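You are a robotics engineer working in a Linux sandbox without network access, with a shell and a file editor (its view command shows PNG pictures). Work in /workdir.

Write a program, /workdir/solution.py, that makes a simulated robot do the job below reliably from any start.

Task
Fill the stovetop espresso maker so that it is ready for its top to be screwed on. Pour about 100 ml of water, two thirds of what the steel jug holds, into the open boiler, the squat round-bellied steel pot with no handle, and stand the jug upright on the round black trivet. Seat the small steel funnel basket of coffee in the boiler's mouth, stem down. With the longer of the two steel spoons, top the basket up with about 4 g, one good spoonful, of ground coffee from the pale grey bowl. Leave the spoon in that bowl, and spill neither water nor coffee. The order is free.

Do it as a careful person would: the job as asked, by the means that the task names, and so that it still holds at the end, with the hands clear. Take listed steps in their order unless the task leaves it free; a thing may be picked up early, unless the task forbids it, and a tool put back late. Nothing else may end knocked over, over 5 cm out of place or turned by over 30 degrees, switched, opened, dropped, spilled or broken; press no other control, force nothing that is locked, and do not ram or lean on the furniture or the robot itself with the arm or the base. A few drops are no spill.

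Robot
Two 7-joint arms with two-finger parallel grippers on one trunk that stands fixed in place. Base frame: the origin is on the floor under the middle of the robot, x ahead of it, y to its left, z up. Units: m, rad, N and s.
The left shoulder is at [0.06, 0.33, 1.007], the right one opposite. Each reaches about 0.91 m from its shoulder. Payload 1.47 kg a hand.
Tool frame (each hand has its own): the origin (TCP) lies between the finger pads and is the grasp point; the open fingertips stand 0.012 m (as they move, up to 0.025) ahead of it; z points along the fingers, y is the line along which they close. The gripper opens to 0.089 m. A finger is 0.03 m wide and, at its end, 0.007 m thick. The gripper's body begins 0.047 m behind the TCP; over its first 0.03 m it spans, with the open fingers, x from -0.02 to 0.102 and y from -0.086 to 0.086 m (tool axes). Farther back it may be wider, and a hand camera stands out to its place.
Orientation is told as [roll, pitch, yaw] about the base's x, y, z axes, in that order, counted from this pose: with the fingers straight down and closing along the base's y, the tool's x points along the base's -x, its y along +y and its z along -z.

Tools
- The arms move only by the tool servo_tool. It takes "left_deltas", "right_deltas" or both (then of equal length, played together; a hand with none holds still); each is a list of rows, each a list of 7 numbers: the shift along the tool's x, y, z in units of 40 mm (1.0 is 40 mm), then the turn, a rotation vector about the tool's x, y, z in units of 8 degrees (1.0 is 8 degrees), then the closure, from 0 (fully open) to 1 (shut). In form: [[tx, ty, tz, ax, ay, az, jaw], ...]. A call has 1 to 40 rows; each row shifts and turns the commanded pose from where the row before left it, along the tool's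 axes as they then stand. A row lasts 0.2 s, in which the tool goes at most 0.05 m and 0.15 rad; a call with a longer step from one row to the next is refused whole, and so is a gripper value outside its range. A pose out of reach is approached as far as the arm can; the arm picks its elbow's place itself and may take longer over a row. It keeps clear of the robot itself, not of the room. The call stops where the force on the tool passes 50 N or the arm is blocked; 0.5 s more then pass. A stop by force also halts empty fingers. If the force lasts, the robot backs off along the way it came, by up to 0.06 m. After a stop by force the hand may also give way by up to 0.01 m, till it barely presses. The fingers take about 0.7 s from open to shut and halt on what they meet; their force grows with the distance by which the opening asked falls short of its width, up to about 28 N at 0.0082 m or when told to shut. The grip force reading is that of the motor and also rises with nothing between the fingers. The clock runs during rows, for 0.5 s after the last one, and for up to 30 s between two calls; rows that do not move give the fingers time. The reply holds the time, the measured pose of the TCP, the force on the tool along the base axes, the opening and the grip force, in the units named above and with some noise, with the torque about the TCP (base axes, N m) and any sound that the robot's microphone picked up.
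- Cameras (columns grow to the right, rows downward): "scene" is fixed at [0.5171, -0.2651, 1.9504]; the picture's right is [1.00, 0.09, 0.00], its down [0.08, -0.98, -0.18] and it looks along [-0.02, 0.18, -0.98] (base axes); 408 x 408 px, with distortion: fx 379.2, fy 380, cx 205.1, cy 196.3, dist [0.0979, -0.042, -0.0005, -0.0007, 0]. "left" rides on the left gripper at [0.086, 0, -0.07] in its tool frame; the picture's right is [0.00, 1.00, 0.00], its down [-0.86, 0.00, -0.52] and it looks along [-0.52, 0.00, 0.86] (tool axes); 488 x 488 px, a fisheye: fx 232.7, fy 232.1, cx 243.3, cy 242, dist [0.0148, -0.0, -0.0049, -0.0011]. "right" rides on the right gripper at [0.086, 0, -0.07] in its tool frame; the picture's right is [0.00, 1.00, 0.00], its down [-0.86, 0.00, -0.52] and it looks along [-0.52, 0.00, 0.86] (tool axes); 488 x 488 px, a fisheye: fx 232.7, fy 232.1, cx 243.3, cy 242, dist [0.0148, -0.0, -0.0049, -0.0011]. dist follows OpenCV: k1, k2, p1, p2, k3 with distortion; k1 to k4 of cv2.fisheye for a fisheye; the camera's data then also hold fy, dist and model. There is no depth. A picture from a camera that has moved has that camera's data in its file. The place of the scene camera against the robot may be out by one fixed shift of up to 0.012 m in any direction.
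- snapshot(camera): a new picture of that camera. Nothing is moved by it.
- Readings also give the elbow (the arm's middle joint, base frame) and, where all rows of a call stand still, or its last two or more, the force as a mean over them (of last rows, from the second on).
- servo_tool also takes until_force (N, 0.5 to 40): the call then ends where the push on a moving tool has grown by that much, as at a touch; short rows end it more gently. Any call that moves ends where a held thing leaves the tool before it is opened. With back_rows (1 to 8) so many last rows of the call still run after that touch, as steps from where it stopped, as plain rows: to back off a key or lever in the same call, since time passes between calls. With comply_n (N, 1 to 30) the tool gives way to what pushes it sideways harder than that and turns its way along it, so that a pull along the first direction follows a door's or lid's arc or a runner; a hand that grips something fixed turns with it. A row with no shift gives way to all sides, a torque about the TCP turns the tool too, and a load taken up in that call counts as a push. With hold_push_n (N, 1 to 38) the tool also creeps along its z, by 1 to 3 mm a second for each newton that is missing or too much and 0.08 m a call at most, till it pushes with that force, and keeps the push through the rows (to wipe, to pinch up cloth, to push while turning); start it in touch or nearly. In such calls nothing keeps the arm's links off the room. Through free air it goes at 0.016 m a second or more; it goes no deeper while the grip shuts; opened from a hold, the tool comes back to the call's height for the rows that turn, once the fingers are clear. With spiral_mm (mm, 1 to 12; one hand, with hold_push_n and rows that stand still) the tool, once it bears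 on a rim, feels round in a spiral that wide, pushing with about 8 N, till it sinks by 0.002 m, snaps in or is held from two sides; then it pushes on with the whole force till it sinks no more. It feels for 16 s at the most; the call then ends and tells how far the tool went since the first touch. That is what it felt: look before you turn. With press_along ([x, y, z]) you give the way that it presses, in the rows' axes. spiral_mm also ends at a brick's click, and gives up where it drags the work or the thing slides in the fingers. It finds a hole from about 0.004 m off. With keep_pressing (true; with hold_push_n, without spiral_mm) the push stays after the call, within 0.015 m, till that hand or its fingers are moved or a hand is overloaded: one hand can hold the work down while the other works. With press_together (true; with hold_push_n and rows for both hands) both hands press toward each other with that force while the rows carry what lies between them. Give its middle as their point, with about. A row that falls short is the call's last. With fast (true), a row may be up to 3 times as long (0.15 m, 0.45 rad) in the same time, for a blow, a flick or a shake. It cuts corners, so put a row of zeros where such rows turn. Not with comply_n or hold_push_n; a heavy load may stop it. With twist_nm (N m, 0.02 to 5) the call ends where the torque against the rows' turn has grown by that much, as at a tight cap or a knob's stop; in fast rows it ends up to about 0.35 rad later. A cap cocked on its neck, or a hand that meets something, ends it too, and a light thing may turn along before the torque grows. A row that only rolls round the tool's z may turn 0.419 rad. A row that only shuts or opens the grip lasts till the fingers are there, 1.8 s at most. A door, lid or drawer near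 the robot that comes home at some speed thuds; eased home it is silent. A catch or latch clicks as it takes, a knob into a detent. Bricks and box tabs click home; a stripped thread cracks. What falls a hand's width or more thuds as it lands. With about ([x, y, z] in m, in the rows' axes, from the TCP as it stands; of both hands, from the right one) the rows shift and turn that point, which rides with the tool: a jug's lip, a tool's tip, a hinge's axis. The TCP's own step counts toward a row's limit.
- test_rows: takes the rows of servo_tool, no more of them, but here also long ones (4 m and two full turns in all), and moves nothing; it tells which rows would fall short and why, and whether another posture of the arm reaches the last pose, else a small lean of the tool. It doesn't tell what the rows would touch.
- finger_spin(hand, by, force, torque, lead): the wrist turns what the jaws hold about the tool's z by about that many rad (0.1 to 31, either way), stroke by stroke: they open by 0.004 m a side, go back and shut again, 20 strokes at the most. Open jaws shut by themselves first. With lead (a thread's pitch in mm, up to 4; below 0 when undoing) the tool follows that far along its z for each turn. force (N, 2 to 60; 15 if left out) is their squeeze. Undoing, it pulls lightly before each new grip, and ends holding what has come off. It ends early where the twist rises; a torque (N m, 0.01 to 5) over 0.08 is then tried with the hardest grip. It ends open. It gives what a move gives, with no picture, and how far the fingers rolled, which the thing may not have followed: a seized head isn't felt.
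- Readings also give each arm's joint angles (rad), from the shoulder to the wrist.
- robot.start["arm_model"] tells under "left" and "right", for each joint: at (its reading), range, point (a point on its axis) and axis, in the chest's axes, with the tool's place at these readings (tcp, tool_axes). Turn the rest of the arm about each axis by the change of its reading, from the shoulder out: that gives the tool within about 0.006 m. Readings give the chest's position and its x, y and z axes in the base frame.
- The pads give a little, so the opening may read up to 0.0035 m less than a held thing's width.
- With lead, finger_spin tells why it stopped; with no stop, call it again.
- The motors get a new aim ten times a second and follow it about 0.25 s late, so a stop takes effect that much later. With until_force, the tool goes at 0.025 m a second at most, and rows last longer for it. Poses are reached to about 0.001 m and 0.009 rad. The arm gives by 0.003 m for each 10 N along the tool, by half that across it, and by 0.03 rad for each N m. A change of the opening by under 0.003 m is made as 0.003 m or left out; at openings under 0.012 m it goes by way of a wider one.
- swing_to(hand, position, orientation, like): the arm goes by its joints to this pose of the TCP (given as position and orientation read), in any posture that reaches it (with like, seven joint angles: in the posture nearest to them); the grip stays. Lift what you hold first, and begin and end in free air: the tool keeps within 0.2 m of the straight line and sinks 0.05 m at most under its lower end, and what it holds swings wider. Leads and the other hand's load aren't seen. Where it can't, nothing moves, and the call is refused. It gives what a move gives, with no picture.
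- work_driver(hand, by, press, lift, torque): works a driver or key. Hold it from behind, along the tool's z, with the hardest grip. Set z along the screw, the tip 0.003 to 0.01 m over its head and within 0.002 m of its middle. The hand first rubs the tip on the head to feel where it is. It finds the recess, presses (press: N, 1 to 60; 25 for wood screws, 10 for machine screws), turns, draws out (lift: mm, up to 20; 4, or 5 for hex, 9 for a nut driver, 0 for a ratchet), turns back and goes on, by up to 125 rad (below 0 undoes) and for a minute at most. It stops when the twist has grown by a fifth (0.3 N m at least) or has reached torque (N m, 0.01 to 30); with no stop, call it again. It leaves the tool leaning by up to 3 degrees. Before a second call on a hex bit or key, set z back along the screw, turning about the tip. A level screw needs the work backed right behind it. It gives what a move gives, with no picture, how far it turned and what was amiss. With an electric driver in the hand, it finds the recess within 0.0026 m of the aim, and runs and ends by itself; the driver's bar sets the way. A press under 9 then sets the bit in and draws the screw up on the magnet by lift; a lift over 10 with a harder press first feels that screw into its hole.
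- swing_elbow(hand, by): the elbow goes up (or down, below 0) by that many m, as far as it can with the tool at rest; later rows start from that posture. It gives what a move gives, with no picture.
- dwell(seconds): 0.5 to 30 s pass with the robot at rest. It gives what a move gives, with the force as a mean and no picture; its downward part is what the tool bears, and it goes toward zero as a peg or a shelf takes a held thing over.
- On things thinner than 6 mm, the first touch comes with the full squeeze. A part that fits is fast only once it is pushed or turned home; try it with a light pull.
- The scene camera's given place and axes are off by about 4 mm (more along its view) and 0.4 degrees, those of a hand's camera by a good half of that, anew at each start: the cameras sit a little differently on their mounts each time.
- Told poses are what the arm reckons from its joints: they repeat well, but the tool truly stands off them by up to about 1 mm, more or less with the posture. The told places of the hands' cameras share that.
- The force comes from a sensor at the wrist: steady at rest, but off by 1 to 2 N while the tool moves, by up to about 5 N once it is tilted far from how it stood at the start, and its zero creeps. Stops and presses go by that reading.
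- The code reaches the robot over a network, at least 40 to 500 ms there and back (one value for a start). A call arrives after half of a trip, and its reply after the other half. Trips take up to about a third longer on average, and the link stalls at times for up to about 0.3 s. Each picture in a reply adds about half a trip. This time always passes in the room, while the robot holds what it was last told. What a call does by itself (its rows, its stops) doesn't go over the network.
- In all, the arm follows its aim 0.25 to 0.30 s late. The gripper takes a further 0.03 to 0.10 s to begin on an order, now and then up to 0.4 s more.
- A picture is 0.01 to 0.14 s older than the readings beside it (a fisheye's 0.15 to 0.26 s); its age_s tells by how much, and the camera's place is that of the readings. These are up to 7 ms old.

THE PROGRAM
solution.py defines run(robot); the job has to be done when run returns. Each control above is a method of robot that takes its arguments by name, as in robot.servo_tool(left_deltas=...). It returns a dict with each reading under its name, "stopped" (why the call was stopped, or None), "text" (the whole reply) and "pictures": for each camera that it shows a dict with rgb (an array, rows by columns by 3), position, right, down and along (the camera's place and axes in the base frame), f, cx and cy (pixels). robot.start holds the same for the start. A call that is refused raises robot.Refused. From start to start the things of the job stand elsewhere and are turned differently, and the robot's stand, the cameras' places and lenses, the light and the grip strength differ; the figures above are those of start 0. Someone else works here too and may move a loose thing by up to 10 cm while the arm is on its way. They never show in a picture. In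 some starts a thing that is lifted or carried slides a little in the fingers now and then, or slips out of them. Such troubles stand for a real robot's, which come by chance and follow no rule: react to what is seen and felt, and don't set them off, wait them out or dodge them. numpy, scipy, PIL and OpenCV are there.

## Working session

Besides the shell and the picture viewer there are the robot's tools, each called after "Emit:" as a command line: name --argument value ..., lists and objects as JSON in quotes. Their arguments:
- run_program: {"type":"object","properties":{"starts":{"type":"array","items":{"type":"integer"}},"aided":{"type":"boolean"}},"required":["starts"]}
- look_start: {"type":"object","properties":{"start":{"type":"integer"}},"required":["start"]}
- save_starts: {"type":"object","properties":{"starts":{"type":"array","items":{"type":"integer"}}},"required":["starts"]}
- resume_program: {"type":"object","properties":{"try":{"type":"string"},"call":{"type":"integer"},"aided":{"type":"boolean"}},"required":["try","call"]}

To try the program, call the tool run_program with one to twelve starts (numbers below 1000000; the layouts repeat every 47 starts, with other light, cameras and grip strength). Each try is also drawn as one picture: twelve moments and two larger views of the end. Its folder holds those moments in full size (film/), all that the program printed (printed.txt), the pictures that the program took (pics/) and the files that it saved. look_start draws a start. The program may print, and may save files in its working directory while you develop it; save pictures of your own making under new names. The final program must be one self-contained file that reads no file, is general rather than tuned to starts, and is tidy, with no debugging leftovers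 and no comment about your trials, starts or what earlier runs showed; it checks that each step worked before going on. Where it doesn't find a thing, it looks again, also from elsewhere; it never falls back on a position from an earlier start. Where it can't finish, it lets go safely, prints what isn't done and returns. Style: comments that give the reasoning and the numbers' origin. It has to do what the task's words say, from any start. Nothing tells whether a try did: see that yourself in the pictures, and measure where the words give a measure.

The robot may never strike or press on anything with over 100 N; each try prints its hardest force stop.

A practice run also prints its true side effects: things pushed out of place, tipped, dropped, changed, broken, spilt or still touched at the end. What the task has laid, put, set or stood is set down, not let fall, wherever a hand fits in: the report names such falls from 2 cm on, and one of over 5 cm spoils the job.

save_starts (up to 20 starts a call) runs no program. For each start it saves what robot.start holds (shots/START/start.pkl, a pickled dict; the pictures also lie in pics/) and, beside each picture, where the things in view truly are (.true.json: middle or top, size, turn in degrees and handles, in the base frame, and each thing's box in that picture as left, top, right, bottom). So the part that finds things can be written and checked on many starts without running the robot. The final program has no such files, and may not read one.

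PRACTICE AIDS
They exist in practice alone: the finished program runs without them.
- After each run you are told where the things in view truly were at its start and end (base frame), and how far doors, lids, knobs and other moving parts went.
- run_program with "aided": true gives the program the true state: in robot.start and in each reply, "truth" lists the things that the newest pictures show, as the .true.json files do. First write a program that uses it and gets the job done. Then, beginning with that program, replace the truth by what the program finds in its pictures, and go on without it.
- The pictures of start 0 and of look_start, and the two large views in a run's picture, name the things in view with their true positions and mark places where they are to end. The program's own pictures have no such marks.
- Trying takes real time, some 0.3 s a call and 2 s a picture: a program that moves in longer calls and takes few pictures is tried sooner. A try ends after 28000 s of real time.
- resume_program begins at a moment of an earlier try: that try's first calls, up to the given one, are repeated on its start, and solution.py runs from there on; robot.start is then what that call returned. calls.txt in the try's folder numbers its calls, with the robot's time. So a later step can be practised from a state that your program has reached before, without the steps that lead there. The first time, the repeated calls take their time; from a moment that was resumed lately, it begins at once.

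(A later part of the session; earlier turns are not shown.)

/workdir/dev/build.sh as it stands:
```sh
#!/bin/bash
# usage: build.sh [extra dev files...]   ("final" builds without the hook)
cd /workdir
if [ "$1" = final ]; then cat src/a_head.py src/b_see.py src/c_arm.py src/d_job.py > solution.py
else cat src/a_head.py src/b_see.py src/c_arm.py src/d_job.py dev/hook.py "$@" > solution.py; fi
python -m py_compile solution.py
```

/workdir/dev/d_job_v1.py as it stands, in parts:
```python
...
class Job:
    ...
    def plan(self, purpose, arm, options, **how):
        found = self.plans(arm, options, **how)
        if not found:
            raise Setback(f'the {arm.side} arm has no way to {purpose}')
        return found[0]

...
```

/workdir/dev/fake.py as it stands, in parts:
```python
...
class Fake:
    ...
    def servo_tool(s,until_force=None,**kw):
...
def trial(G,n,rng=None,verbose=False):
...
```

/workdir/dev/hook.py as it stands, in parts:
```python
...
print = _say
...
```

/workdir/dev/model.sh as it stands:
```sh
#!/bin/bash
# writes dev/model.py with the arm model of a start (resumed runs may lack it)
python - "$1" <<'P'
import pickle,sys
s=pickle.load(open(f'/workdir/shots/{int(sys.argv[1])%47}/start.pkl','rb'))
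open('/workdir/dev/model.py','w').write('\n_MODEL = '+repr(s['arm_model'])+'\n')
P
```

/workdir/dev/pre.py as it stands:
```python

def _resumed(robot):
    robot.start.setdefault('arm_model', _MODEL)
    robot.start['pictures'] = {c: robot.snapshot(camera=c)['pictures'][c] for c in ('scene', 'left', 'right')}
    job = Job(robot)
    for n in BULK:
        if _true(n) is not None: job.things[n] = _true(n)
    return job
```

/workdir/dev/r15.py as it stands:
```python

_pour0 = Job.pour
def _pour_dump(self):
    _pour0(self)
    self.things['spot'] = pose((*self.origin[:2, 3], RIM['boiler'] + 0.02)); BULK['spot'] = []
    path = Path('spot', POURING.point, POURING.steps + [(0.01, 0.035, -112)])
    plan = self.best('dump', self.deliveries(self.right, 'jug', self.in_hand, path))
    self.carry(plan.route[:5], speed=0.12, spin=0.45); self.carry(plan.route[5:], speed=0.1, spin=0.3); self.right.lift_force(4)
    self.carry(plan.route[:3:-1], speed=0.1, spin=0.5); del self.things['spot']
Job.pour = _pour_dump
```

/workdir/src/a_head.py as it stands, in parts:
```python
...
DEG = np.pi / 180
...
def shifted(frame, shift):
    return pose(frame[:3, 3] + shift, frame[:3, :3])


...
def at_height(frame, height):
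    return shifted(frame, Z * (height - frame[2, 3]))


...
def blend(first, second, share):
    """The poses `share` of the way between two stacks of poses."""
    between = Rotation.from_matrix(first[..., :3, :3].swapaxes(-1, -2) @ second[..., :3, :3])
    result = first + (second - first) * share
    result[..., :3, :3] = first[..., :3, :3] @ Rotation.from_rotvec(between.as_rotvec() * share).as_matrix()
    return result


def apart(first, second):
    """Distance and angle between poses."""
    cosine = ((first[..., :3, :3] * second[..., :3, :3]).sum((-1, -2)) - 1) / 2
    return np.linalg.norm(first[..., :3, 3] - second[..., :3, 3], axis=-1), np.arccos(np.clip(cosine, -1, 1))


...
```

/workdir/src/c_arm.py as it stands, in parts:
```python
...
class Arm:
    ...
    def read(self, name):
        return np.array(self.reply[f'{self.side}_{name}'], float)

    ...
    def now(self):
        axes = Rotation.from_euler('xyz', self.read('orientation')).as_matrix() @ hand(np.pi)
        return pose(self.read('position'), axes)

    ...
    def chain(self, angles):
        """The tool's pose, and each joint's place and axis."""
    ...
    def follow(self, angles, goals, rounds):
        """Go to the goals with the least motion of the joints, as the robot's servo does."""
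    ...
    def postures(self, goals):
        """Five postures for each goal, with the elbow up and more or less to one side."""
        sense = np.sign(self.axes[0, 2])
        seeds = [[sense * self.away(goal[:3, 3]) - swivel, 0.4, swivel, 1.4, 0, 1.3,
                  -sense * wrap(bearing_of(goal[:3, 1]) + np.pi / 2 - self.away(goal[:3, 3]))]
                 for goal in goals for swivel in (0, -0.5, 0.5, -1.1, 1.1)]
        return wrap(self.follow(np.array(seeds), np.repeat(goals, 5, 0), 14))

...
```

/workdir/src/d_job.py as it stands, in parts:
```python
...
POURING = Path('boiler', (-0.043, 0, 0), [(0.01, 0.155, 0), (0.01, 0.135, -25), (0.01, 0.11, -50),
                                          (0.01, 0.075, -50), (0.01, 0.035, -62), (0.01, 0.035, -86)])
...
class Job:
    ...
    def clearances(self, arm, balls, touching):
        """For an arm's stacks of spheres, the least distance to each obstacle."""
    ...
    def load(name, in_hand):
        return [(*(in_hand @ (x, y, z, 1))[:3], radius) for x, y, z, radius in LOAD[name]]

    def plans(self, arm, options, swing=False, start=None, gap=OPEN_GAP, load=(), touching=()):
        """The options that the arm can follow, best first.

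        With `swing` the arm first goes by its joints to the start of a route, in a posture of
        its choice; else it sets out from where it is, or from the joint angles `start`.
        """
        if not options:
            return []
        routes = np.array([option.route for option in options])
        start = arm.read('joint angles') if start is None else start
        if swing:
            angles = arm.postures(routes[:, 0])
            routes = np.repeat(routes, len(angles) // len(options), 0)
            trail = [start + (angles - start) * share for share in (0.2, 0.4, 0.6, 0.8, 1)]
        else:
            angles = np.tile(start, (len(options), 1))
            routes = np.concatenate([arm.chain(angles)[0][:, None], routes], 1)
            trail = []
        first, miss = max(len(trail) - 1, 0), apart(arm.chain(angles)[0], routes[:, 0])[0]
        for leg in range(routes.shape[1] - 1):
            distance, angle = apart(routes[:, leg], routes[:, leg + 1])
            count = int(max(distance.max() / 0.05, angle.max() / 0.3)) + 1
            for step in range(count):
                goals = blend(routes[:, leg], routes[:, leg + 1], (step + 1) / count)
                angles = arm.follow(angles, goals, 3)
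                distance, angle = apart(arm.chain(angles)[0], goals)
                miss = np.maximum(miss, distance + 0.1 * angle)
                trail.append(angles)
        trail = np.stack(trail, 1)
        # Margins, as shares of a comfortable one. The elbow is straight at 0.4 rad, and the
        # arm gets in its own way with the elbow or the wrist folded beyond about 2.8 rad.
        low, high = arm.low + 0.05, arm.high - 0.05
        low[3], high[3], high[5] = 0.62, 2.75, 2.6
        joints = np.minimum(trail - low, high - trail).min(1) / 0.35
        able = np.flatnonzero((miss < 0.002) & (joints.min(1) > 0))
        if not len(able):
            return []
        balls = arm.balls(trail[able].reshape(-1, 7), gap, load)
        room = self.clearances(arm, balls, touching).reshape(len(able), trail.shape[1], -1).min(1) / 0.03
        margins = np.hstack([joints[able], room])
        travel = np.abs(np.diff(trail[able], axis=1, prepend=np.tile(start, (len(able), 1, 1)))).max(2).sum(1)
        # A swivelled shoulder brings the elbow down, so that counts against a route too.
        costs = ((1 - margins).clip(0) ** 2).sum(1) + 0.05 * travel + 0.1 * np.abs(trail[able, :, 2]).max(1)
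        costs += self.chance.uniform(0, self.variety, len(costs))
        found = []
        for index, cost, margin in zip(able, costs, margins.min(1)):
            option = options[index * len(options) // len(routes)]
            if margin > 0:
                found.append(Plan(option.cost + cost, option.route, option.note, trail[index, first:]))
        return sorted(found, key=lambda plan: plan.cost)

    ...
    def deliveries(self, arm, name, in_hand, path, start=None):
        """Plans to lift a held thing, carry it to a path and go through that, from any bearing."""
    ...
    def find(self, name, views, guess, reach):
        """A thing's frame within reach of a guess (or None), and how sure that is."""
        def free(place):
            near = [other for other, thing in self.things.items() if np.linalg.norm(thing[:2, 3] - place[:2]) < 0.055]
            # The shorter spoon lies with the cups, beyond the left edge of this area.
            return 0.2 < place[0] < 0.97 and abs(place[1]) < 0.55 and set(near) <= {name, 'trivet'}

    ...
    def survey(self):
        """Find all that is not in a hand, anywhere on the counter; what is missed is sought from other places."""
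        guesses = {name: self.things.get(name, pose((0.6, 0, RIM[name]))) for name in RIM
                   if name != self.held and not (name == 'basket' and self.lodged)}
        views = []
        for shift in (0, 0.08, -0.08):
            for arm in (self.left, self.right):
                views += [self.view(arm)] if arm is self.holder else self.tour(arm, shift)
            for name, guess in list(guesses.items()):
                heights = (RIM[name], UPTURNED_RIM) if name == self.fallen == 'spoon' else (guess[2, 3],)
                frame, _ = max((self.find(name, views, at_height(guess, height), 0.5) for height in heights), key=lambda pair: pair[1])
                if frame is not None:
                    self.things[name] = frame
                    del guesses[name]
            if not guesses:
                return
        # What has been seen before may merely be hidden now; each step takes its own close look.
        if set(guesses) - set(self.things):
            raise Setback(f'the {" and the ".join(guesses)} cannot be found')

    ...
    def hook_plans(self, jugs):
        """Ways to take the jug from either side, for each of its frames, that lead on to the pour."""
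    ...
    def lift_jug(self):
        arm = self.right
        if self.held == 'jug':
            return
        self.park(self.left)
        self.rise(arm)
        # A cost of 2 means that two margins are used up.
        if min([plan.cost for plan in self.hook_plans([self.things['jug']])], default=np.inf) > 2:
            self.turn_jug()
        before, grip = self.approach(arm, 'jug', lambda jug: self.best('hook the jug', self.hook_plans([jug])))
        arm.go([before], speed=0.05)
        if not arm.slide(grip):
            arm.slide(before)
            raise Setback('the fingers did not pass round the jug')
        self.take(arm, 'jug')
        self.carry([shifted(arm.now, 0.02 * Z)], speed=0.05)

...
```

```bash
cd /workdir; head -42 runs/052_start8/out.txt | cut -c1-170; sed -n 18,36p runs/052_start8/calls.txt; python - <<'E'
import pickle,numpy as np
L=pickle.load(open('/workdir/runs/052_start8/log.pkl','rb'))
for e in L[1:]:
    if e['n']>=22 and e['n']<=36:
        r=e['reply']; print(e['n'],e['cam'],r['right_position'],r['right_orientation'],r['right_joint angles'],r['right_elbow'],r['right_finger_gap'],r['stopped'])
E
```

```text
  find 14 _run_module_as_main/survey/tour bowl err 5.4,2.7 [0.58, 0.22]
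  find 14 _run_module_as_main/survey/tour basket err 1.0,0.1 [0.63]
  find 14 _run_module_as_main/survey/tour trivet err -1.1,0.7 [0.65, 0.2, 0.06]
  find 14 _run_module_as_main/survey/tour jug err 0.7,0.2 0.2d [0.48, 0.32, 0.28]
  find 14 _run_module_as_main/survey/tour boiler err 0.4,-0.4 [0.52, 0.18, 0.15]
  find 14 _run_module_as_main/survey/tour spoon err 3.6,-1.3 -0.7d [0.46, 0.24, 0.23]
[14 t=18] survey (46s real)
   plan hook the jug: cost 1.83 q [-0.3 -1.4  1.2  2.4 -0.2  1.1  1.4] -> [-0.5 -1.4  1.6  2.6 -0.   0.8  1.7]
  find 16 pour/lift_jug/approach jug err 0.2,1.3 -0.9d moved 1.2 [0.59, 0.51, 0.26]
  find 18 pour/lift_jug/approach jug err -0.3,0.8 -2.9d moved 0.6 [0.61, 0.53, 0.25]
  find 20 pour/lift_jug/approach jug err 0.2,0.6 -0.0d moved 0.5 [0.52, 0.44, 0.37]
[24 t=47] lift_jug (29s real)
  inspect 25 pour/deliver/inspect jug (0.51) change 1.0mm 1.7d gap 0.0832 err [ 0.5 -1.6 -1.1] tilt 1.0/0
   plan pour: cost 1.45 q [-0.4 -1.1  1.4  2.6 -0.6  0.9  1.9] -> [-1.1 -1.4  1.5  2.3 -0.1 -0.6  3. ]
Setback: the right hand fell short.
  find 33 _run_module_as_main/recover/survey bowl err 4.7,1.5 [0.62, 0.54, 0.16]
  find 33 _run_module_as_main/recover/survey basket err -0.0,0.5 [0.46, 0.38]
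  find 33 _run_module_as_main/recover/survey trivet err -1.8,4.1 [0.71, 0.63, 0.24]
  find 33 _run_module_as_main/recover/survey boiler err -303.1,196.8 [0.43, 0.41, 0.35]
  find 33 _run_module_as_main/recover/survey spoon err 1.8,-1.1 -0.2d [0.46, 0.38, 0.36]
[33 t=64] survey (20s real)
[33 t=64] recover (20s real)
[33 t=64] lift_jug (0s real)
  inspect 35 pour/deliver/inspect jug (0.48) change 20.8mm 7.3d gap 0.085 err [ 0.5  0.3 -2. ] tilt 37.7/38
Setback: there is no way to pour.
  find 40 _run_module_as_main/recover/survey bowl err 5.7,2.0 [0.61, 0.53, 0.16]
  find 40 _run_module_as_main/recover/survey basket err 0.4,0.6 [0.48, 0.4]
  find 40 _run_module_as_main/recover/survey trivet err -1.9,3.3 [0.7, 0.62, 0.24]
  find 40 _run_module_as_main/recover/survey boiler err -302.4,197.7 [0.54, 0.46, 0.32]
  find 40 _run_module_as_main/recover/survey spoon err 1.6,-1.3 -0.3d [0.45, 0.37, 0.35]
[40 t=81] survey (19s real)
[40 t=81] recover (19s real)
[40 t=81] lift_jug (0s real)
  inspect 42 pour/deliver/inspect jug (0.48) change 0.3mm 0.5d gap 0.085 err [ 0.9  0.3 -2.5] tilt 37.8/38
Setback: there is no way to pour.
Setback: there is no way to put the jug back.
Setback: there is no way to put the jug back.
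Setback: there is no way to put the jug back.
  find 47 _run_module_as_main/recover/survey bowl err 5.7,2.2 [0.61, 0.53, 0.16]
  find 47 _run_module_as_main/recover/survey basket err 0.3,0.6 [0.48, 0.4]
  find 47 _run_module_as_main/recover/survey trivet err -1.6,4.5 [0.7, 0.62, 0.25]
  find 47 _run_module_as_main/recover/survey boiler err -302.3,197.1 [0.54, 0.46, 0.32]
18 36.1 s snapshot
19 38.2 s servo_tool
20 38.3 s snapshot
21 39.8 s servo_tool
22 43.8 s servo_tool
23 45.4 s servo_tool
24 47.0 s servo_tool
25 47.1 s snapshot
26 49.7 s servo_tool
27 53.7 s servo_tool
28 56.8 s servo_tool
29 60.7 s swing_to
30 60.8 s snapshot
31 63.5 s swing_to
32 63.5 s snapshot
33 63.7 s snapshot
34 73.8 s swing_to
35 73.9 s snapshot
36 78.1 s swing_to
25 right [0.3905, -0.1652, 0.9887] [-0.056, 1.428, 2.351] [-0.428, -1.042, 1.466, 2.606, -0.513, 0.89, 1.976] [-0.146, -0.1791, 1.1588] 0.0832 None
30 left [0.5095, 0.1402, 1.0874] [-1.565, 0.988, 1.92] [-2.091, -0.141, 3.06, 2.068, -2.255, 0.853, 3.063] [0.11, -0.2509, 1.2901] 0.085 None
32 left [0.5095, 0.1403, 1.0874] [-1.565, 0.988, 1.922] [-2.091, -0.141, 3.06, 2.068, -2.255, 0.853, 3.063] [0.11, -0.2509, 1.2901] 0.085 None
33 right [0.5095, 0.1403, 1.0874] [-1.565, 0.988, 1.922] [-2.091, -0.141, 3.06, 2.068, -2.255, 0.853, 3.063] [0.11, -0.2509, 1.2901] 0.085 None
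35 right [0.5094, 0.1406, 1.0874] [-1.565, 0.988, 1.922] [-2.091, -0.141, 3.06, 2.068, -2.255, 0.853, 3.063] [0.11, -0.2509, 1.2901] 0.085 None
```

View /workdir/runs/052_start8/film.png

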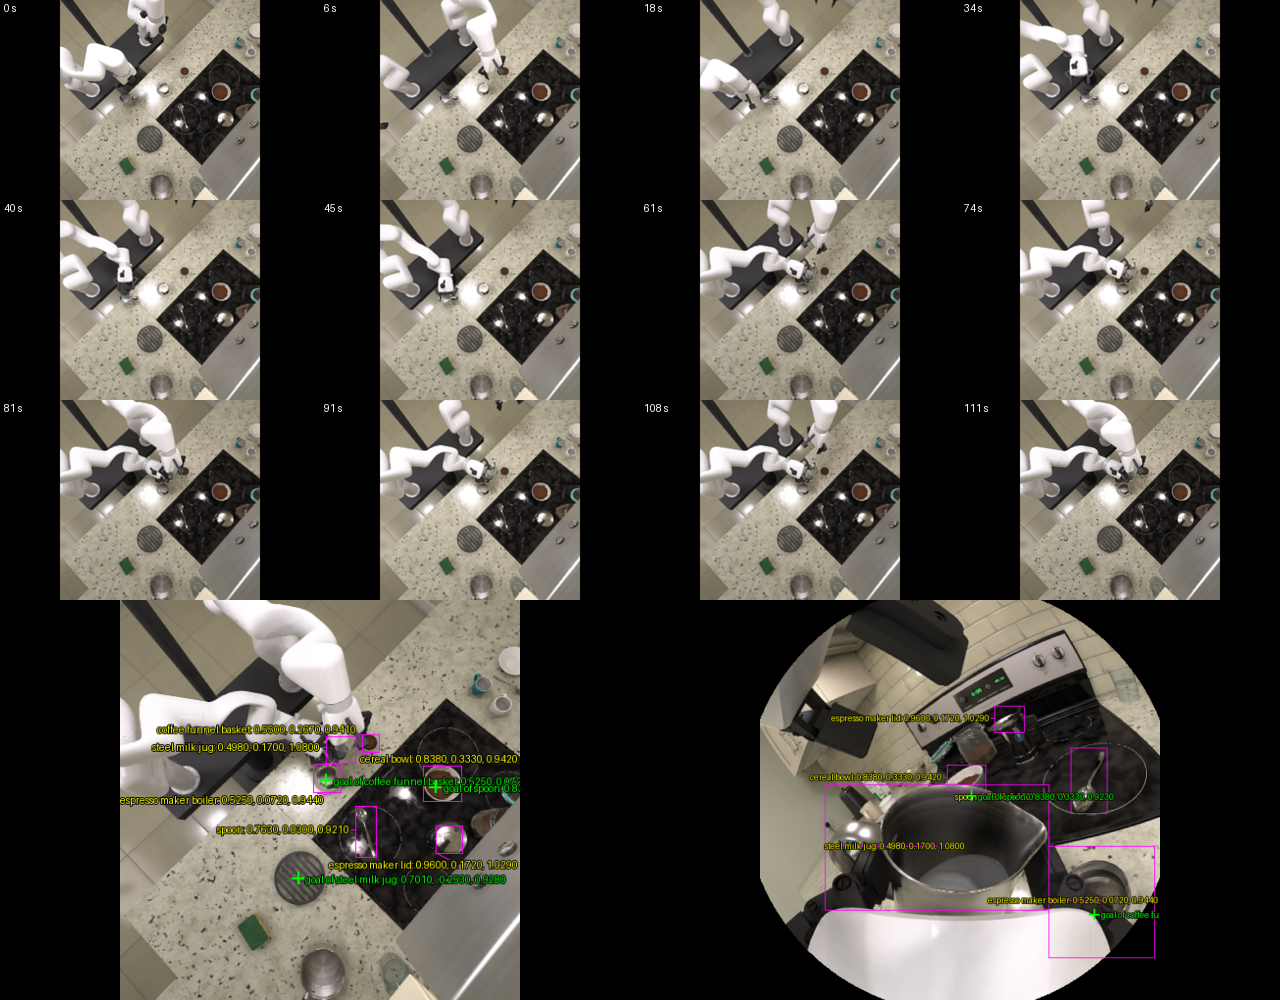

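```bash
cd /workdir; cat dev/fake.py | head -120; python - <<'E'
import pickle,numpy as np
s=pickle.load(open('/workdir/shots/8/start.pkl','rb'))
print(np.array(s['arm_model']['right']['range']).T)
E
grep -n test_rows -r dev/*.py | head
```

```text
"""kinematic stand-in for the robot, to test the planning offline"""
import sys,pickle,json,copy,io,contextlib,time,numpy as np
from scipy.spatial.transform import Rotation as Rot
def load(extra=''):
    G={'_LOUD':True}; src=''.join(open(f'/workdir/src/{f}.py').read() for f in('a_head','b_see','c_arm','d_job'))+open('/workdir/dev/hook.py').read()+extra
    exec(compile(src,'prog','exec'),G); return G
def truths(s):
    T={}
    for c in('scene','left','right'):
        for t in json.load(open(f'/workdir/shots/{s}/pics/000_{c}.true.json'))['things']: T.setdefault(t['name'],t)
    return T
class Refused(Exception): pass
class Fake:
    fake=True; Refused=Refused
    def __init__(s,G,n,rng=None):
        s.G=G; s.rng=rng or np.random.default_rng(n); s.start=pickle.load(open(f'/workdir/shots/{n}/start.pkl','rb')); s.T=truths(n); s.t=0
        G['_TRUTH'].clear(); G['_TRUTH'].update(s.T)
        s.obj={k:G['_true'](k) for k in G['_NAMES']}
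        if rng is not None:
            for tries in range(100):
                k=rng.choice(list(s.obj)); P=s.obj[k].copy(); P[:3,3]+=rng.uniform(.04,.1)*G['heading'](rng.uniform(0,7))
                if k in('jug','spoon'): P[:3,:3]=G['turn'](G['Z'],rng.uniform(0,7))
                if P[0,3]>0.3 and all(np.linalg.norm(P[:2,3]+o*P[:2,0]-Q[:2,3]-o2*Q[:2,0])>r+r2+0.03 for j,Q in s.obj.items() if j!=k for o,r,_ in G['BULK'][k] for o2,r2,_ in G['BULK'][j]):
                    s.obj[k]=P; s.moved=k; break
        s.arm={h:G['Arm'](s,h) for h in('left','right')}; s.q={h:s.arm[h].rest.copy() for h in s.arm}; s.gap={h:0.0888 for h in s.arm}; s.held={}; s.water=150; s.scooped=False; s.log=[]; s.cmd={h:s.pose(h) for h in s.arm}
    def pose(s,h): return s.arm[h].chain(s.q[h][None])[0][0]
    def reply(s,stopped=None):
        r=dict(stopped=stopped,time=round(s.t,1),text='')
        for h in s.arm:
            P=s.pose(h); r[h+'_position']=P[:3,3]; r[h+'_orientation']=Rot.from_matrix(P[:3,:3]@np.diag([-1,1,-1])).as_euler('xyz'); r[h+'_joint angles']=s.q[h].copy(); r[h+'_finger_gap']=s.gap[h]
            f=0
            if h in s.held:
                k,rel=s.held[h]; s.obj[k]=P@rel
                if k=='jug':
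                    tilt=np.degrees(np.arccos(np.clip(s.obj[k][2,2],-1,1))); s.water=min(s.water,np.interp(tilt,s.G['TILTS'],s.G['KEPT_ML'])); f=-(2.21+s.water*0.00981)
                if k=='basket': f=-0.55
                if k=='spoon' and s.obj[k][2,3]<0.96 and np.linalg.norm(s.obj[k][:2,3]-s.obj['bowl'][:2,3])<0.04: s.scooped=True
                if abs(P[2,3]+0.0015-getattr(s,'floor',0))<0.0005: f+=3.3
            r[h+'_mean force']=r[h+'_contact_force']=[0,0,f]
        return r
    def servo_tool(s,until_force=None,**kw):
        h='left' if 'left_deltas' in kw else 'right'; A=s.arm[h]; stopped=None; s.rest=False
        rows=kw[h+'_deltas']; assert 1<=len(rows)<=40
        for row in rows:
            assert np.linalg.norm(row[:3])*0.04<=0.05 and np.linalg.norm(row[3:6])*np.radians(8)<=0.15,row
            C=s.cmd[h]@s.G['pose'](np.array(row[:3])*0.04,Rot.from_rotvec(np.array(row[3:6])*np.radians(8)).as_matrix()); s.t+=0.2
            if until_force:
                k,rel=s.held.get(h,[None,None]); low=min((C@(x,0,0.025,1))[2] for x in(-.015,.015))
                if k=='jug': floor=C[2,3]-(C@rel)[2,3]+(1.038 if np.linalg.norm(C[:2,3]-s.obj['trivet'][:2,3])<.08 else 1.02)
                elif k=='basket': floor=0.9975 if C[2,2]>-0.5 else 0.99
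                else: floor=C[2,3]-low+0.912
                if C[2,3]<floor: C[2,3]=floor; stopped='as much as was asked'; s.floor=floor
            s.cmd[h]=C; s.q[h]=np.clip(A.follow(s.q[h][None],C[None],4)[0],A.low,A.high)
            g=0.0888*(1-row[6])
            if h in s.held:
                if g>s.gap[h]:
                    s.reply(); k=s.held.pop(h)[0]; s.gap[h]=g
                    if k=='basket' and np.linalg.norm(s.obj[k][:2,3]-s.obj['boiler'][:2,3])<0.02:
                        t=np.radians(s.rng.uniform(18,27)) if C[2,2]>-0.5 else 0; b=s.rng.uniform(0,7); G=s.G
                        s.obj[k]=G['pose'](np.r_[s.obj['boiler'][:2,3],0.981]+np.sin(t)*(0.034*G['Z']+0.013*G['heading'](b)),G['turn'](G['Z'],b)@G['turn'](G['Y'],t))
            else:
                s.gap[h]=g
                for k,w,off in(('jug',0.08,0),('basket',0.0665 if C[2,2]<-0.5 else 0.0596,0),('spoon',0.007,-0.06)):
                    if g<w and np.linalg.norm((s.obj[k]@(off,0,0,1))[:3]-C[:3,3])<(0.06 if k=='jug' else 0.04): s.held[h]=(k,np.linalg.solve(C,s.obj[k])); s.gap[h]=w; break
            s.reply()
            if stopped: break
        s.t+=0.9
        return s.reply(stopped)
    def swing_to(s,hand,position,orientation,like):
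        s.t+=1+abs(np.array(like)-s.q[hand]).max()/0.75; s.q[hand]=np.array(like); s.cmd[hand]=s.pose(hand); return s.reply()
    def dwell(s,seconds): s.t+=seconds+0.5; return s.reply()
    def snapshot(s,camera): s.t+=0.5; s.pics=getattr(s,'pics',0)+1; return dict(pictures=s.start['pictures'])
def trial(G,n,rng=None,verbose=False):
    F=Fake(G,n,rng); G['_LOG'].clear(); G['_OUT'].clear()
    def locate(views,name,guess,reach,free):
        P=F.obj[name].copy()
        return G['pose']((*P[:2,3],guess[2,3]),G['turn'](G['Z'],G['bearing_of'](P[:,0])) if name in('jug','spoon') else np.eye(3)),0.5
    def fit(views,name,guess,*a,**k): return (guess if name=='basket' and F.held else F.obj[name].copy()),0.5
    G['locate']=locate; G['fit']=fit; G['mount_error']=lambda p: np.zeros(6); G['_LOUD']=False; G['has_its_colours']=lambda *a: True
    G['Job'].heaped=lambda self: F.scooped and not self.tipped
    for f in G.get('_FAKE',[]): f(F)
    with contextlib.redirect_stdout(io.StringIO()): G['run'](F)
    out='\n'.join(G['_OUT'])
    if verbose: print('\n'.join(l for l in out.split('\n') if not l.startswith(('  find','  inspect'))))
    return F,out
if __name__=='__main__':
    G=load(open('/workdir/dev/fakehook.py').read() if __import__('os').path.exists('/workdir/dev/fakehook.py') else '')
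    a=sys.argv[1:]; seed=None
    if a and a[0].startswith('seed'): seed=int(a.pop(0)[4:])
    ids=[int(x) for x in a] or [i for i in range(40) if i!=11]
    for n in ids:
        t=time.time(); F,out=trial(G,n,None if seed is None else np.random.default_rng(seed*100+n),verbose=len(ids)==1)
        bad=sorted({l for l in out.split('\n') if 'Setback' in l and 'raise' not in l or 'Error' in l or 'not done' in l.lower() or 'again' in l})
        costs=[l.split('plan ')[1].split(' q ')[0] for l in out.split('\n') if '   plan ' in l and float(l.split('cost ')[1].split()[0])>2.2]
        print(n,getattr(F,'moved',''),f'robot {F.t:.0f}s pics {F.pics} cpu {time.time()-t:.0f}s turns {out.count("] turn_jug")} moves {out.count("] move_spoon")}',bad,costs,flush=True)
[[-3.05433 -2.02458 -3.05433 -0.05236 -3.05433 -1.65806 -3.05433]
 [ 3.05433  2.05949  3.05433  3.15905  3.05433  3.10669  3.05433]]
```

```bash
cd /workdir; cat > dev/r16.py <<'E'
_LOUD=False
def _rows(route, jaw, step=0.045, ang=0.14):
    rows=[]
    for a,b in zip(route[:-1],route[1:]):
        d,t=apart(a,b); n=int(max(d/step,t/ang))+1; before=a
        for i in range(n):
            after=blend(a,b,(i+1)/n); s=np.linalg.solve(before,after); before=after
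            rows.append([*s[:3,3]/0.04,*Rotation.from_matrix(s[:3,:3]).as_rotvec()/(8*DEG),jaw])
    return rows
def _run(robot):
    job=_resumed(robot); arm=job.right; arm.jaw=1.0
    job.holder,job.held,job.origin=arm,'jug',job.things.pop('jug'); job.in_hand=np.linalg.solve(arm.now,shifted(job.origin,-0*Z))
    plans=job.deliveries(arm,'jug',job.in_hand,POURING); data=[]
    for p in plans[:6]:
        route=[arm.now,*p.route]; rows=_rows(route,1.0,10,0.6); t=_tm.time()
        r=robot.r.test_rows(right_deltas=rows)
        print(round(p.cost,2),round(p.note/DEG),p.angles[-1].round(2),'minq6',abs(p.angles[:,5]).min().round(2),len(rows),round(_tm.time()-t,1),list(r.keys()),r['text'][:700])
    p=plans[0]; rows=_rows([arm.now,*p.route[:7]],1.0,0.024,0.09); q=arm.read('joint angles')
    for k in range(0,len(rows),2):
        r=robot.servo_tool(right_deltas=rows[k:k+2]); arm.reply=r
        q=arm.follow(q[None],arm.now[None],6)[0]; real=arm.read('joint angles')
        print(k,real,(real-q).round(3),r['right_elbow']); data.append((rows[k:k+2],real,arm.now)); q=real
    _pk.dump(data,open('data.pkl','wb'))
E
dev/model.sh 8; dev/build.sh dev/model.py dev/pre.py dev/r16.py
```

```text
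(no output)
```

Emit:
resume_program --try "052_start8" --call 25 --aided true

```text
start 8: the program ran to its end; ended at 65 s after 19 calls; force stops 0; side effects: frothing jug tipped; frothing jug is still touched; picture: runs/053_start8/film.png
truly, at the start (base frame, m): steel milk jug middle [0.405, -0.15, 0.965], turned 48.0 degrees; espresso maker boiler middle [0.525, 0.072, 0.944], turned -108.0 degrees; trivet top [0.701, -0.253, 0.928], turned 179.0 degrees; coffee funnel basket middle [0.55, 0.267, 0.941], turned -7.0 degrees; moka pot top [0.525, 0.072, 0.914], turned -108.0 degrees; spoon middle [0.763, 0.03, 0.921], turned 151.0 degrees; cereal bowl middle [0.838, 0.333, 0.942], turned 167.0 degrees; oven temperature dial middle [0.375, 0.08, 0.802], turned to 0.0 degrees (shut 0.0, open 260.0)
truly, at the end (base frame, m): steel milk jug middle [0.492, 0.176, 1.091], turned 111.0 degrees; espresso maker boiler middle [0.525, 0.072, 0.944], turned -108.0 degrees; trivet top [0.701, -0.253, 0.928], turned 179.0 degrees; coffee funnel basket middle [0.55, 0.267, 0.941], turned -7.0 degrees; moka pot top [0.525, 0.072, 0.914], turned -108.0 degrees; spoon middle [0.763, 0.03, 0.921], turned 151.0 degrees; cereal bowl middle [0.838, 0.333, 0.942], turned 167.0 degrees
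truly, parts that move: oven temperature dial turns from 0 (shut) to 260 (open) degrees: 0 at the start, 0 to 0 on the way, 0 at the end; oven mode dial turns from 0 (shut) to 270 (open) degrees: 0 at the start, 0 to 0 on the way, 0 at the end; espresso maker lid turns from 0 (shut) to 108 (open) degrees: -0 at the start, -0 to -0 on the way, -0 at the end; cloth cupboard drawer slides from 0 (shut) to 475 (open) mm: 0 at the start, 0 to 0 on the way, 0 at the end
```

```bash
cd /workdir; cat runs/053*/out.txt | cut -c1-900
```

```text
1.46 105 [-1.05 -1.43  1.52  2.26 -0.06 -0.58  2.98] minq6 0.01 10 0.5 ['stopped', 'text', 'every row is in reach', 'truth', 'pictures'] every row is in reach
0 [-0.387 -1.089  1.372  2.588 -0.572  0.927  1.904] [-0.    -0.004  0.001  0.     0.004 -0.002 -0.003] [-0.1562, -0.1859, 1.1521]
2 [-0.368 -1.134  1.286  2.564 -0.632  0.948  1.841] [-0.003 -0.002  0.002 -0.001  0.003 -0.    -0.002] [-0.164, -0.1901, 1.144]
4 [-0.4   -1.129  1.302  2.536 -0.674  0.829  1.871] [-0.002 -0.002  0.001 -0.001  0.002  0.001 -0.   ] [-0.1588, -0.183, 1.1449]
6 [-0.438 -1.131  1.311  2.508 -0.726  0.695  1.902] [-0.    -0.004  0.001  0.002  0.001 -0.001  0.   ] [-0.153, -0.1739, 1.144]
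8 [-0.483 -1.079  1.316  2.463 -0.859  0.586  1.993] [ 0.012  0.056 -0.    -0.009 -0.075  0.04   0.05 ] [-0.14, -0.1679, 1.1568]
10 [-0.55  -1.052  1.33   2.407 -1.012  0.466  2.112] [ 0.012  0.055  0.002 -0.01  -0.076  0.042  0.051] [-0.1249, -0.1571, 1.1629]
12 [-0.648 -1.073  1.347  2.335 -1.141  0.318  2.229] [ 0.004  0.024  0.004 -0.005 -0.034  0.022  0.025] [-0.1099, -0.137, 1.1571]
14 [-0.771 -1.176  1.34   2.244 -1.257  0.105  2.384] [ 0.001 -0.001  0.002 -0.001  0.011  0.003 -0.007] [-0.0951, -0.108, 1.131]
16 [-0.944 -1.456  1.276  2.201 -0.962 -0.255  2.286] [ 0.061  0.102  0.084  0.102  0.363  0.096 -0.432] [-0.0691, -0.0659, 1.056]
18 [-1.096 -1.6    1.216  2.105 -0.853 -0.482  2.328] [-0.001 -0.002 -0.003  0.    -0.001 -0.005  0.004] [-0.0301, -0.046, 1.016]
20 [-1.079 -1.562  1.246  2.122 -0.773 -0.468  2.393] [ 0.003  0.005  0.004  0.003  0.011  0.004 -0.013] [-0.034, -0.0482, 1.0259]
22 [-1.075 -1.541  1.272  2.138 -0.668 -0.487  2.456] [ 0.002  0.007  0.006  0.003  0.01   0.003 -0.015] [-0.0351, -0.0492, 1.0312]
24 [-1.061 -1.517  1.302  2.155 -0.574 -0.487  2.524] [ 0.002  0.006  0.005 -0.     0.009  0.005 -0.013] [-0.0378, -0.0509, 1.0371]
26 [-1.051 -1.475  1.332  2.168 -0.494 -0.492  2.585] [ 0.001  0.005  0.004  0.002  0.01   0.002 -0.015] [-0.0399, -0.053, 1.0471]
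28 [-1.044 -1.45   1.363  2.183 -0.398 -0.503  2.653] [ 0.001  0.006  0.005  0.001  0.009  0.002 -0.015] [-0.041, -0.054, 1.053]
```

```bash
cd /workdir; cat > dev/fakehook.py <<'E'
_tb0 = Job.best
_STAT = []
def _tb1(purpose, plans):
    r = _tb0(purpose, plans)
    if r.angles is not None: _STAT.append((purpose, r.cost, np.abs(r.angles[:, 5]).min(), np.abs(r.angles[:, 1]).min(), np.abs(r.angles[:, 2]).max(), len(r.angles)))
    return r
Job.best = staticmethod(_tb1)
E
cat > tmp/st.py <<'E'
import sys; sys.path.insert(0,'/workdir/dev')
import fake,pickle,numpy as np
G=fake.load(open('/workdir/dev/fakehook.py').read())
k=int(sys.argv[1]); R={}
for n in [i for i in range(40) if i!=11][k::2]:
    G['_STAT'].clear(); F,out=fake.trial(G,n); R[n]=(list(G['_STAT']),out,F.t)
pickle.dump(R,open(f'/workdir/tmp/st{k}.pkl','wb'))
E
cat > tmp/st2.py <<'E'
import pickle,numpy as np
R={}
for k in (0,1): R.update(pickle.load(open(f'/workdir/tmp/st{k}.pkl','rb')))
P={}
for n,(S,out,t) in sorted(R.items()):
    for s in S: P.setdefault(s[0],[]).append((n,*s[1:]))
    bad=sorted({l for l in out.split('\n') if 'Setback' in l and 'raise' not in l or 'Error' in l or 'not done' in l.lower()})
    if bad: print(n,bad)
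for p,v in P.items():
    v=np.array(v); print(f'{p:24s} n={len(v):3d} cost med {np.median(v[:,1]):.2f} p90 {np.percentile(v[:,1],90):.2f} max {v[:,1].max():.2f} | q6<.15: {sorted(set(v[v[:,2]<.15,0].astype(int).tolist()))} <.3: {(v[:,2]<.3).sum()} | q2<.15 {(v[:,3]<.15).sum()} q3>1.2 {(v[:,4]>1.2).sum()}')
print('turns',sum(o.count('] turn_jug') for _,o,_ in R.values()),'moves',sum(o.count('] move_spoon') for _,o,_ in R.values()),'time',np.mean([t for *_,t in R.values()]))
E
export OMP_NUM_THREADS=1 OPENBLAS_NUM_THREADS=1; (python -W ignore tmp/st.py 0 & python -W ignore tmp/st.py 1; wait); python tmp/st2.py
```

```text
park                     n=207 cost med 0.07 p90 0.09 max 0.21 | q6<.15: [] <.3: 0 | q2<.15 0 q3>1.2 0
turn the jug             n= 52 cost med 0.71 p90 0.96 max 1.24 | q6<.15: [] <.3: 0 | q2<.15 17 q3>1.2 2
hook the jug             n= 39 cost med 0.58 p90 1.03 max 1.81 | q6<.15: [] <.3: 0 | q2<.15 28 q3>1.2 1
pour                     n= 39 cost med 0.13 p90 0.36 max 0.81 | q6<.15: [8] <.3: 1 | q2<.15 33 q3>1.2 1
stand the jug            n= 39 cost med 0.35 p90 0.39 max 0.47 | q6<.15: [8] <.3: 1 | q2<.15 33 q3>1.2 1
take the basket          n= 78 cost med 0.88 p90 0.93 max 1.00 | q6<.15: [] <.3: 0 | q2<.15 40 q3>1.2 0
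bring the basket         n= 39 cost med 0.07 p90 0.10 max 0.12 | q6<.15: [] <.3: 0 | q2<.15 30 q3>1.2 0
look at the basket       n= 78 cost med 0.07 p90 0.09 max 0.15 | q6<.15: [] <.3: 0 | q2<.15 32 q3>1.2 0
straighten the basket    n= 39 cost med 0.14 p90 0.51 max 0.74 | q6<.15: [] <.3: 0 | q2<.15 16 q3>1.2 0
take the spoon           n= 62 cost med 0.63 p90 1.19 max 2.63 | q6<.15: [0, 4, 9, 10] <.3: 4 | q2<.15 5 q3>1.2 0
scoop                    n= 39 cost med 0.60 p90 0.84 max 1.00 | q6<.15: [0, 4, 9, 10, 24, 33, 35, 37] <.3: 11 | q2<.15 19 q3>1.2 0
empty the spoon          n= 39 cost med 0.23 p90 0.32 max 0.53 | q6<.15: [20, 24] <.3: 11 | q2<.15 38 q3>1.2 3
leave the spoon          n= 39 cost med 0.09 p90 0.22 max 0.31 | q6<.15: [] <.3: 0 | q2<.15 35 q3>1.2 2
move the spoon           n= 23 cost med 1.11 p90 2.22 max 3.38 | q6<.15: [25] <.3: 1 | q2<.15 6 q3>1.2 0
lay the spoon down       n= 23 cost med 0.42 p90 1.11 max 2.65 | q6<.15: [25] <.3: 1 | q2<.15 6 q3>1.2 0
turns 26 moves 23 time 384.46612944084035
```

```bash
cd /workdir; python - <<'E'
p='src/d_job.py'; s=open(p).read()
old=s[s.index("        start = arm.read('joint angles') if start is None else start\n        if swing:"):s.index("        # A swivelled shoulder brings")]
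new='''        start = arm.read('joint angles') if start is None else start
        if swing:
            angles = arm.postures(routes[:, 0])
            routes = np.repeat(routes, len(angles) // len(options), 0)
            trail = [start + (angles - start) * share for share in np.linspace(0, 1, 6)]
        else:
            angles = np.tile(start, (len(options), 1))
            routes = np.concatenate([arm.chain(angles)[0][:, None], routes], 1)
            trail = [angles]
        first, miss = len(trail) - 1, apart(arm.chain(angles)[0], routes[:, 0])[0]
        for leg in range(routes.shape[1] - 1):
            distance, angle = apart(routes[:, leg], routes[:, leg + 1])
            count = int(max(distance.max() / 0.05, angle.max() / 0.3)) + 1
            for step in range(count):
                goals = blend(routes[:, leg], routes[:, leg + 1], (step + 1) / count)
                angles = arm.follow(angles, goals, 3)
                distance, angle = apart(arm.chain(angles)[0], goals)
                miss = np.maximum(miss, distance + 0.1 * angle)
                trail.append(angles)
        trail = np.stack(trail, 1)

        def least(margins):
            """Margins are shares of a comfortable one. What is too tight at the start only must not get worse."""
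            return margins[:, 1:].min(1) - (margins[:, 0] - 0.05).clip(None, 0)

        # The elbow is straight at 0.4 rad, and the arm gets in its own way with the elbow or
        # the wrist folded beyond about 2.8 rad.
        low, high = arm.low + 0.05, arm.high - 0.05
        low[3], high[3], high[5] = 0.62, 2.75, 2.6
        joints = least(np.minimum(trail - low, high - trail) / 0.35)
        able = np.flatnonzero((miss < 0.002) & (joints.min(1) > 0))
        if not len(able):
            return []
        balls = arm.balls(trail[able].reshape(-1, 7), gap, load)
        room = least(self.clearances(arm, balls, touching).reshape(len(able), trail.shape[1], -1) / 0.03)
        margins = np.hstack([joints[able], room])
        travel = np.abs(np.diff(trail[able], axis=1)).max(2).sum(1)
'''
s=s.replace(old,new)
s=s.replace('''        costs += self.chance.uniform(0, self.variety, len(costs))
''','''        # Near a straight wrist the servo may go either way round, so the model cannot be trusted there.
        costs += 2 * (1 - np.abs(trail[able, first:, 5]).min(1) / 0.45).clip(0) ** 2
        costs += self.chance.uniform(0, self.variety, len(costs))
''')
s=s.replace('''        # A cost of 2 means that two margins are used up.
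        if min([plan.cost for plan in self.hook_plans([self.things['jug']])], default=np.inf) > 2:''','''        # A cost over 1.3 means that a whole margin is used up; with the handle well placed it is about 0.6.
        if min([plan.cost for plan in self.hook_plans([self.things['jug']])], default=np.inf) > 1.3:''')
s=s.replace('''                frame, _ = max((self.find(name, views, at_height(guess, height), 0.5) for height in heights), key=lambda pair: pair[1])
''','''                # What has been seen before and has not fallen is sought only near its place.
                reach = 0.2 if name in self.things and name != self.fallen else 0.5
                frame, _ = max((self.find(name, views, at_height(guess, height), reach) for height in heights), key=lambda pair: pair[1])
''')
s=s.replace("return 0.2 < place[0] < 0.97","return 0.25 < place[0] < 0.97")
open(p,'w').write(s)
E
sed -i "s/BULK\['spot'\] = \[\]/BULK['spot'] = [(0, 0.001, -0.1)]/" dev/r15.py
export OMP_NUM_THREADS=1 OPENBLAS_NUM_THREADS=1; (python -W ignore tmp/st.py 0 & python -W ignore tmp/st.py 1; wait); python tmp/st2.py
```

```text
park                     n=205 cost med 0.07 p90 0.10 max 0.22 | q6<.15: [] <.3: 0 | q2<.15 0 q3>1.2 0
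turn the jug             n= 56 cost med 0.71 p90 0.95 max 1.24 | q6<.15: [] <.3: 0 | q2<.15 18 q3>1.2 2
hook the jug             n= 39 cost med 0.57 p90 0.96 max 1.13 | q6<.15: [] <.3: 0 | q2<.15 28 q3>1.2 0
pour                     n= 39 cost med 0.13 p90 0.27 max 0.48 | q6<.15: [] <.3: 0 | q2<.15 33 q3>1.2 0
stand the jug            n= 39 cost med 0.35 p90 0.39 max 0.44 | q6<.15: [] <.3: 0 | q2<.15 33 q3>1.2 0
take the basket          n= 78 cost med 0.89 p90 0.93 max 1.00 | q6<.15: [] <.3: 0 | q2<.15 40 q3>1.2 0
bring the basket         n= 39 cost med 0.07 p90 0.10 max 0.12 | q6<.15: [] <.3: 0 | q2<.15 29 q3>1.2 0
look at the basket       n= 78 cost med 0.07 p90 0.10 max 0.16 | q6<.15: [] <.3: 0 | q2<.15 33 q3>1.2 0
straighten the basket    n= 39 cost med 0.14 p90 0.51 max 0.74 | q6<.15: [] <.3: 0 | q2<.15 16 q3>1.2 0
take the spoon           n= 62 cost med 0.73 p90 1.26 max 2.75 | q6<.15: [] <.3: 0 | q2<.15 5 q3>1.2 0
scoop                    n= 39 cost med 0.57 p90 1.00 max 1.67 | q6<.15: [] <.3: 1 | q2<.15 12 q3>1.2 1
empty the spoon          n= 39 cost med 0.22 p90 0.52 max 1.01 | q6<.15: [] <.3: 0 | q2<.15 39 q3>1.2 2
leave the spoon          n= 39 cost med 0.10 p90 0.23 max 0.56 | q6<.15: [] <.3: 0 | q2<.15 33 q3>1.2 2
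move the spoon           n= 23 cost med 1.24 p90 2.30 max 3.41 | q6<.15: [] <.3: 0 | q2<.15 5 q3>1.2 0
lay the spoon down       n= 23 cost med 0.42 p90 1.11 max 2.66 | q6<.15: [] <.3: 0 | q2<.15 5 q3>1.2 0
turns 28 moves 23 time 385.40012711962953
```

```bash
cd /workdir; dev/build.sh dev/r15.py
```

```text
(no output)
```

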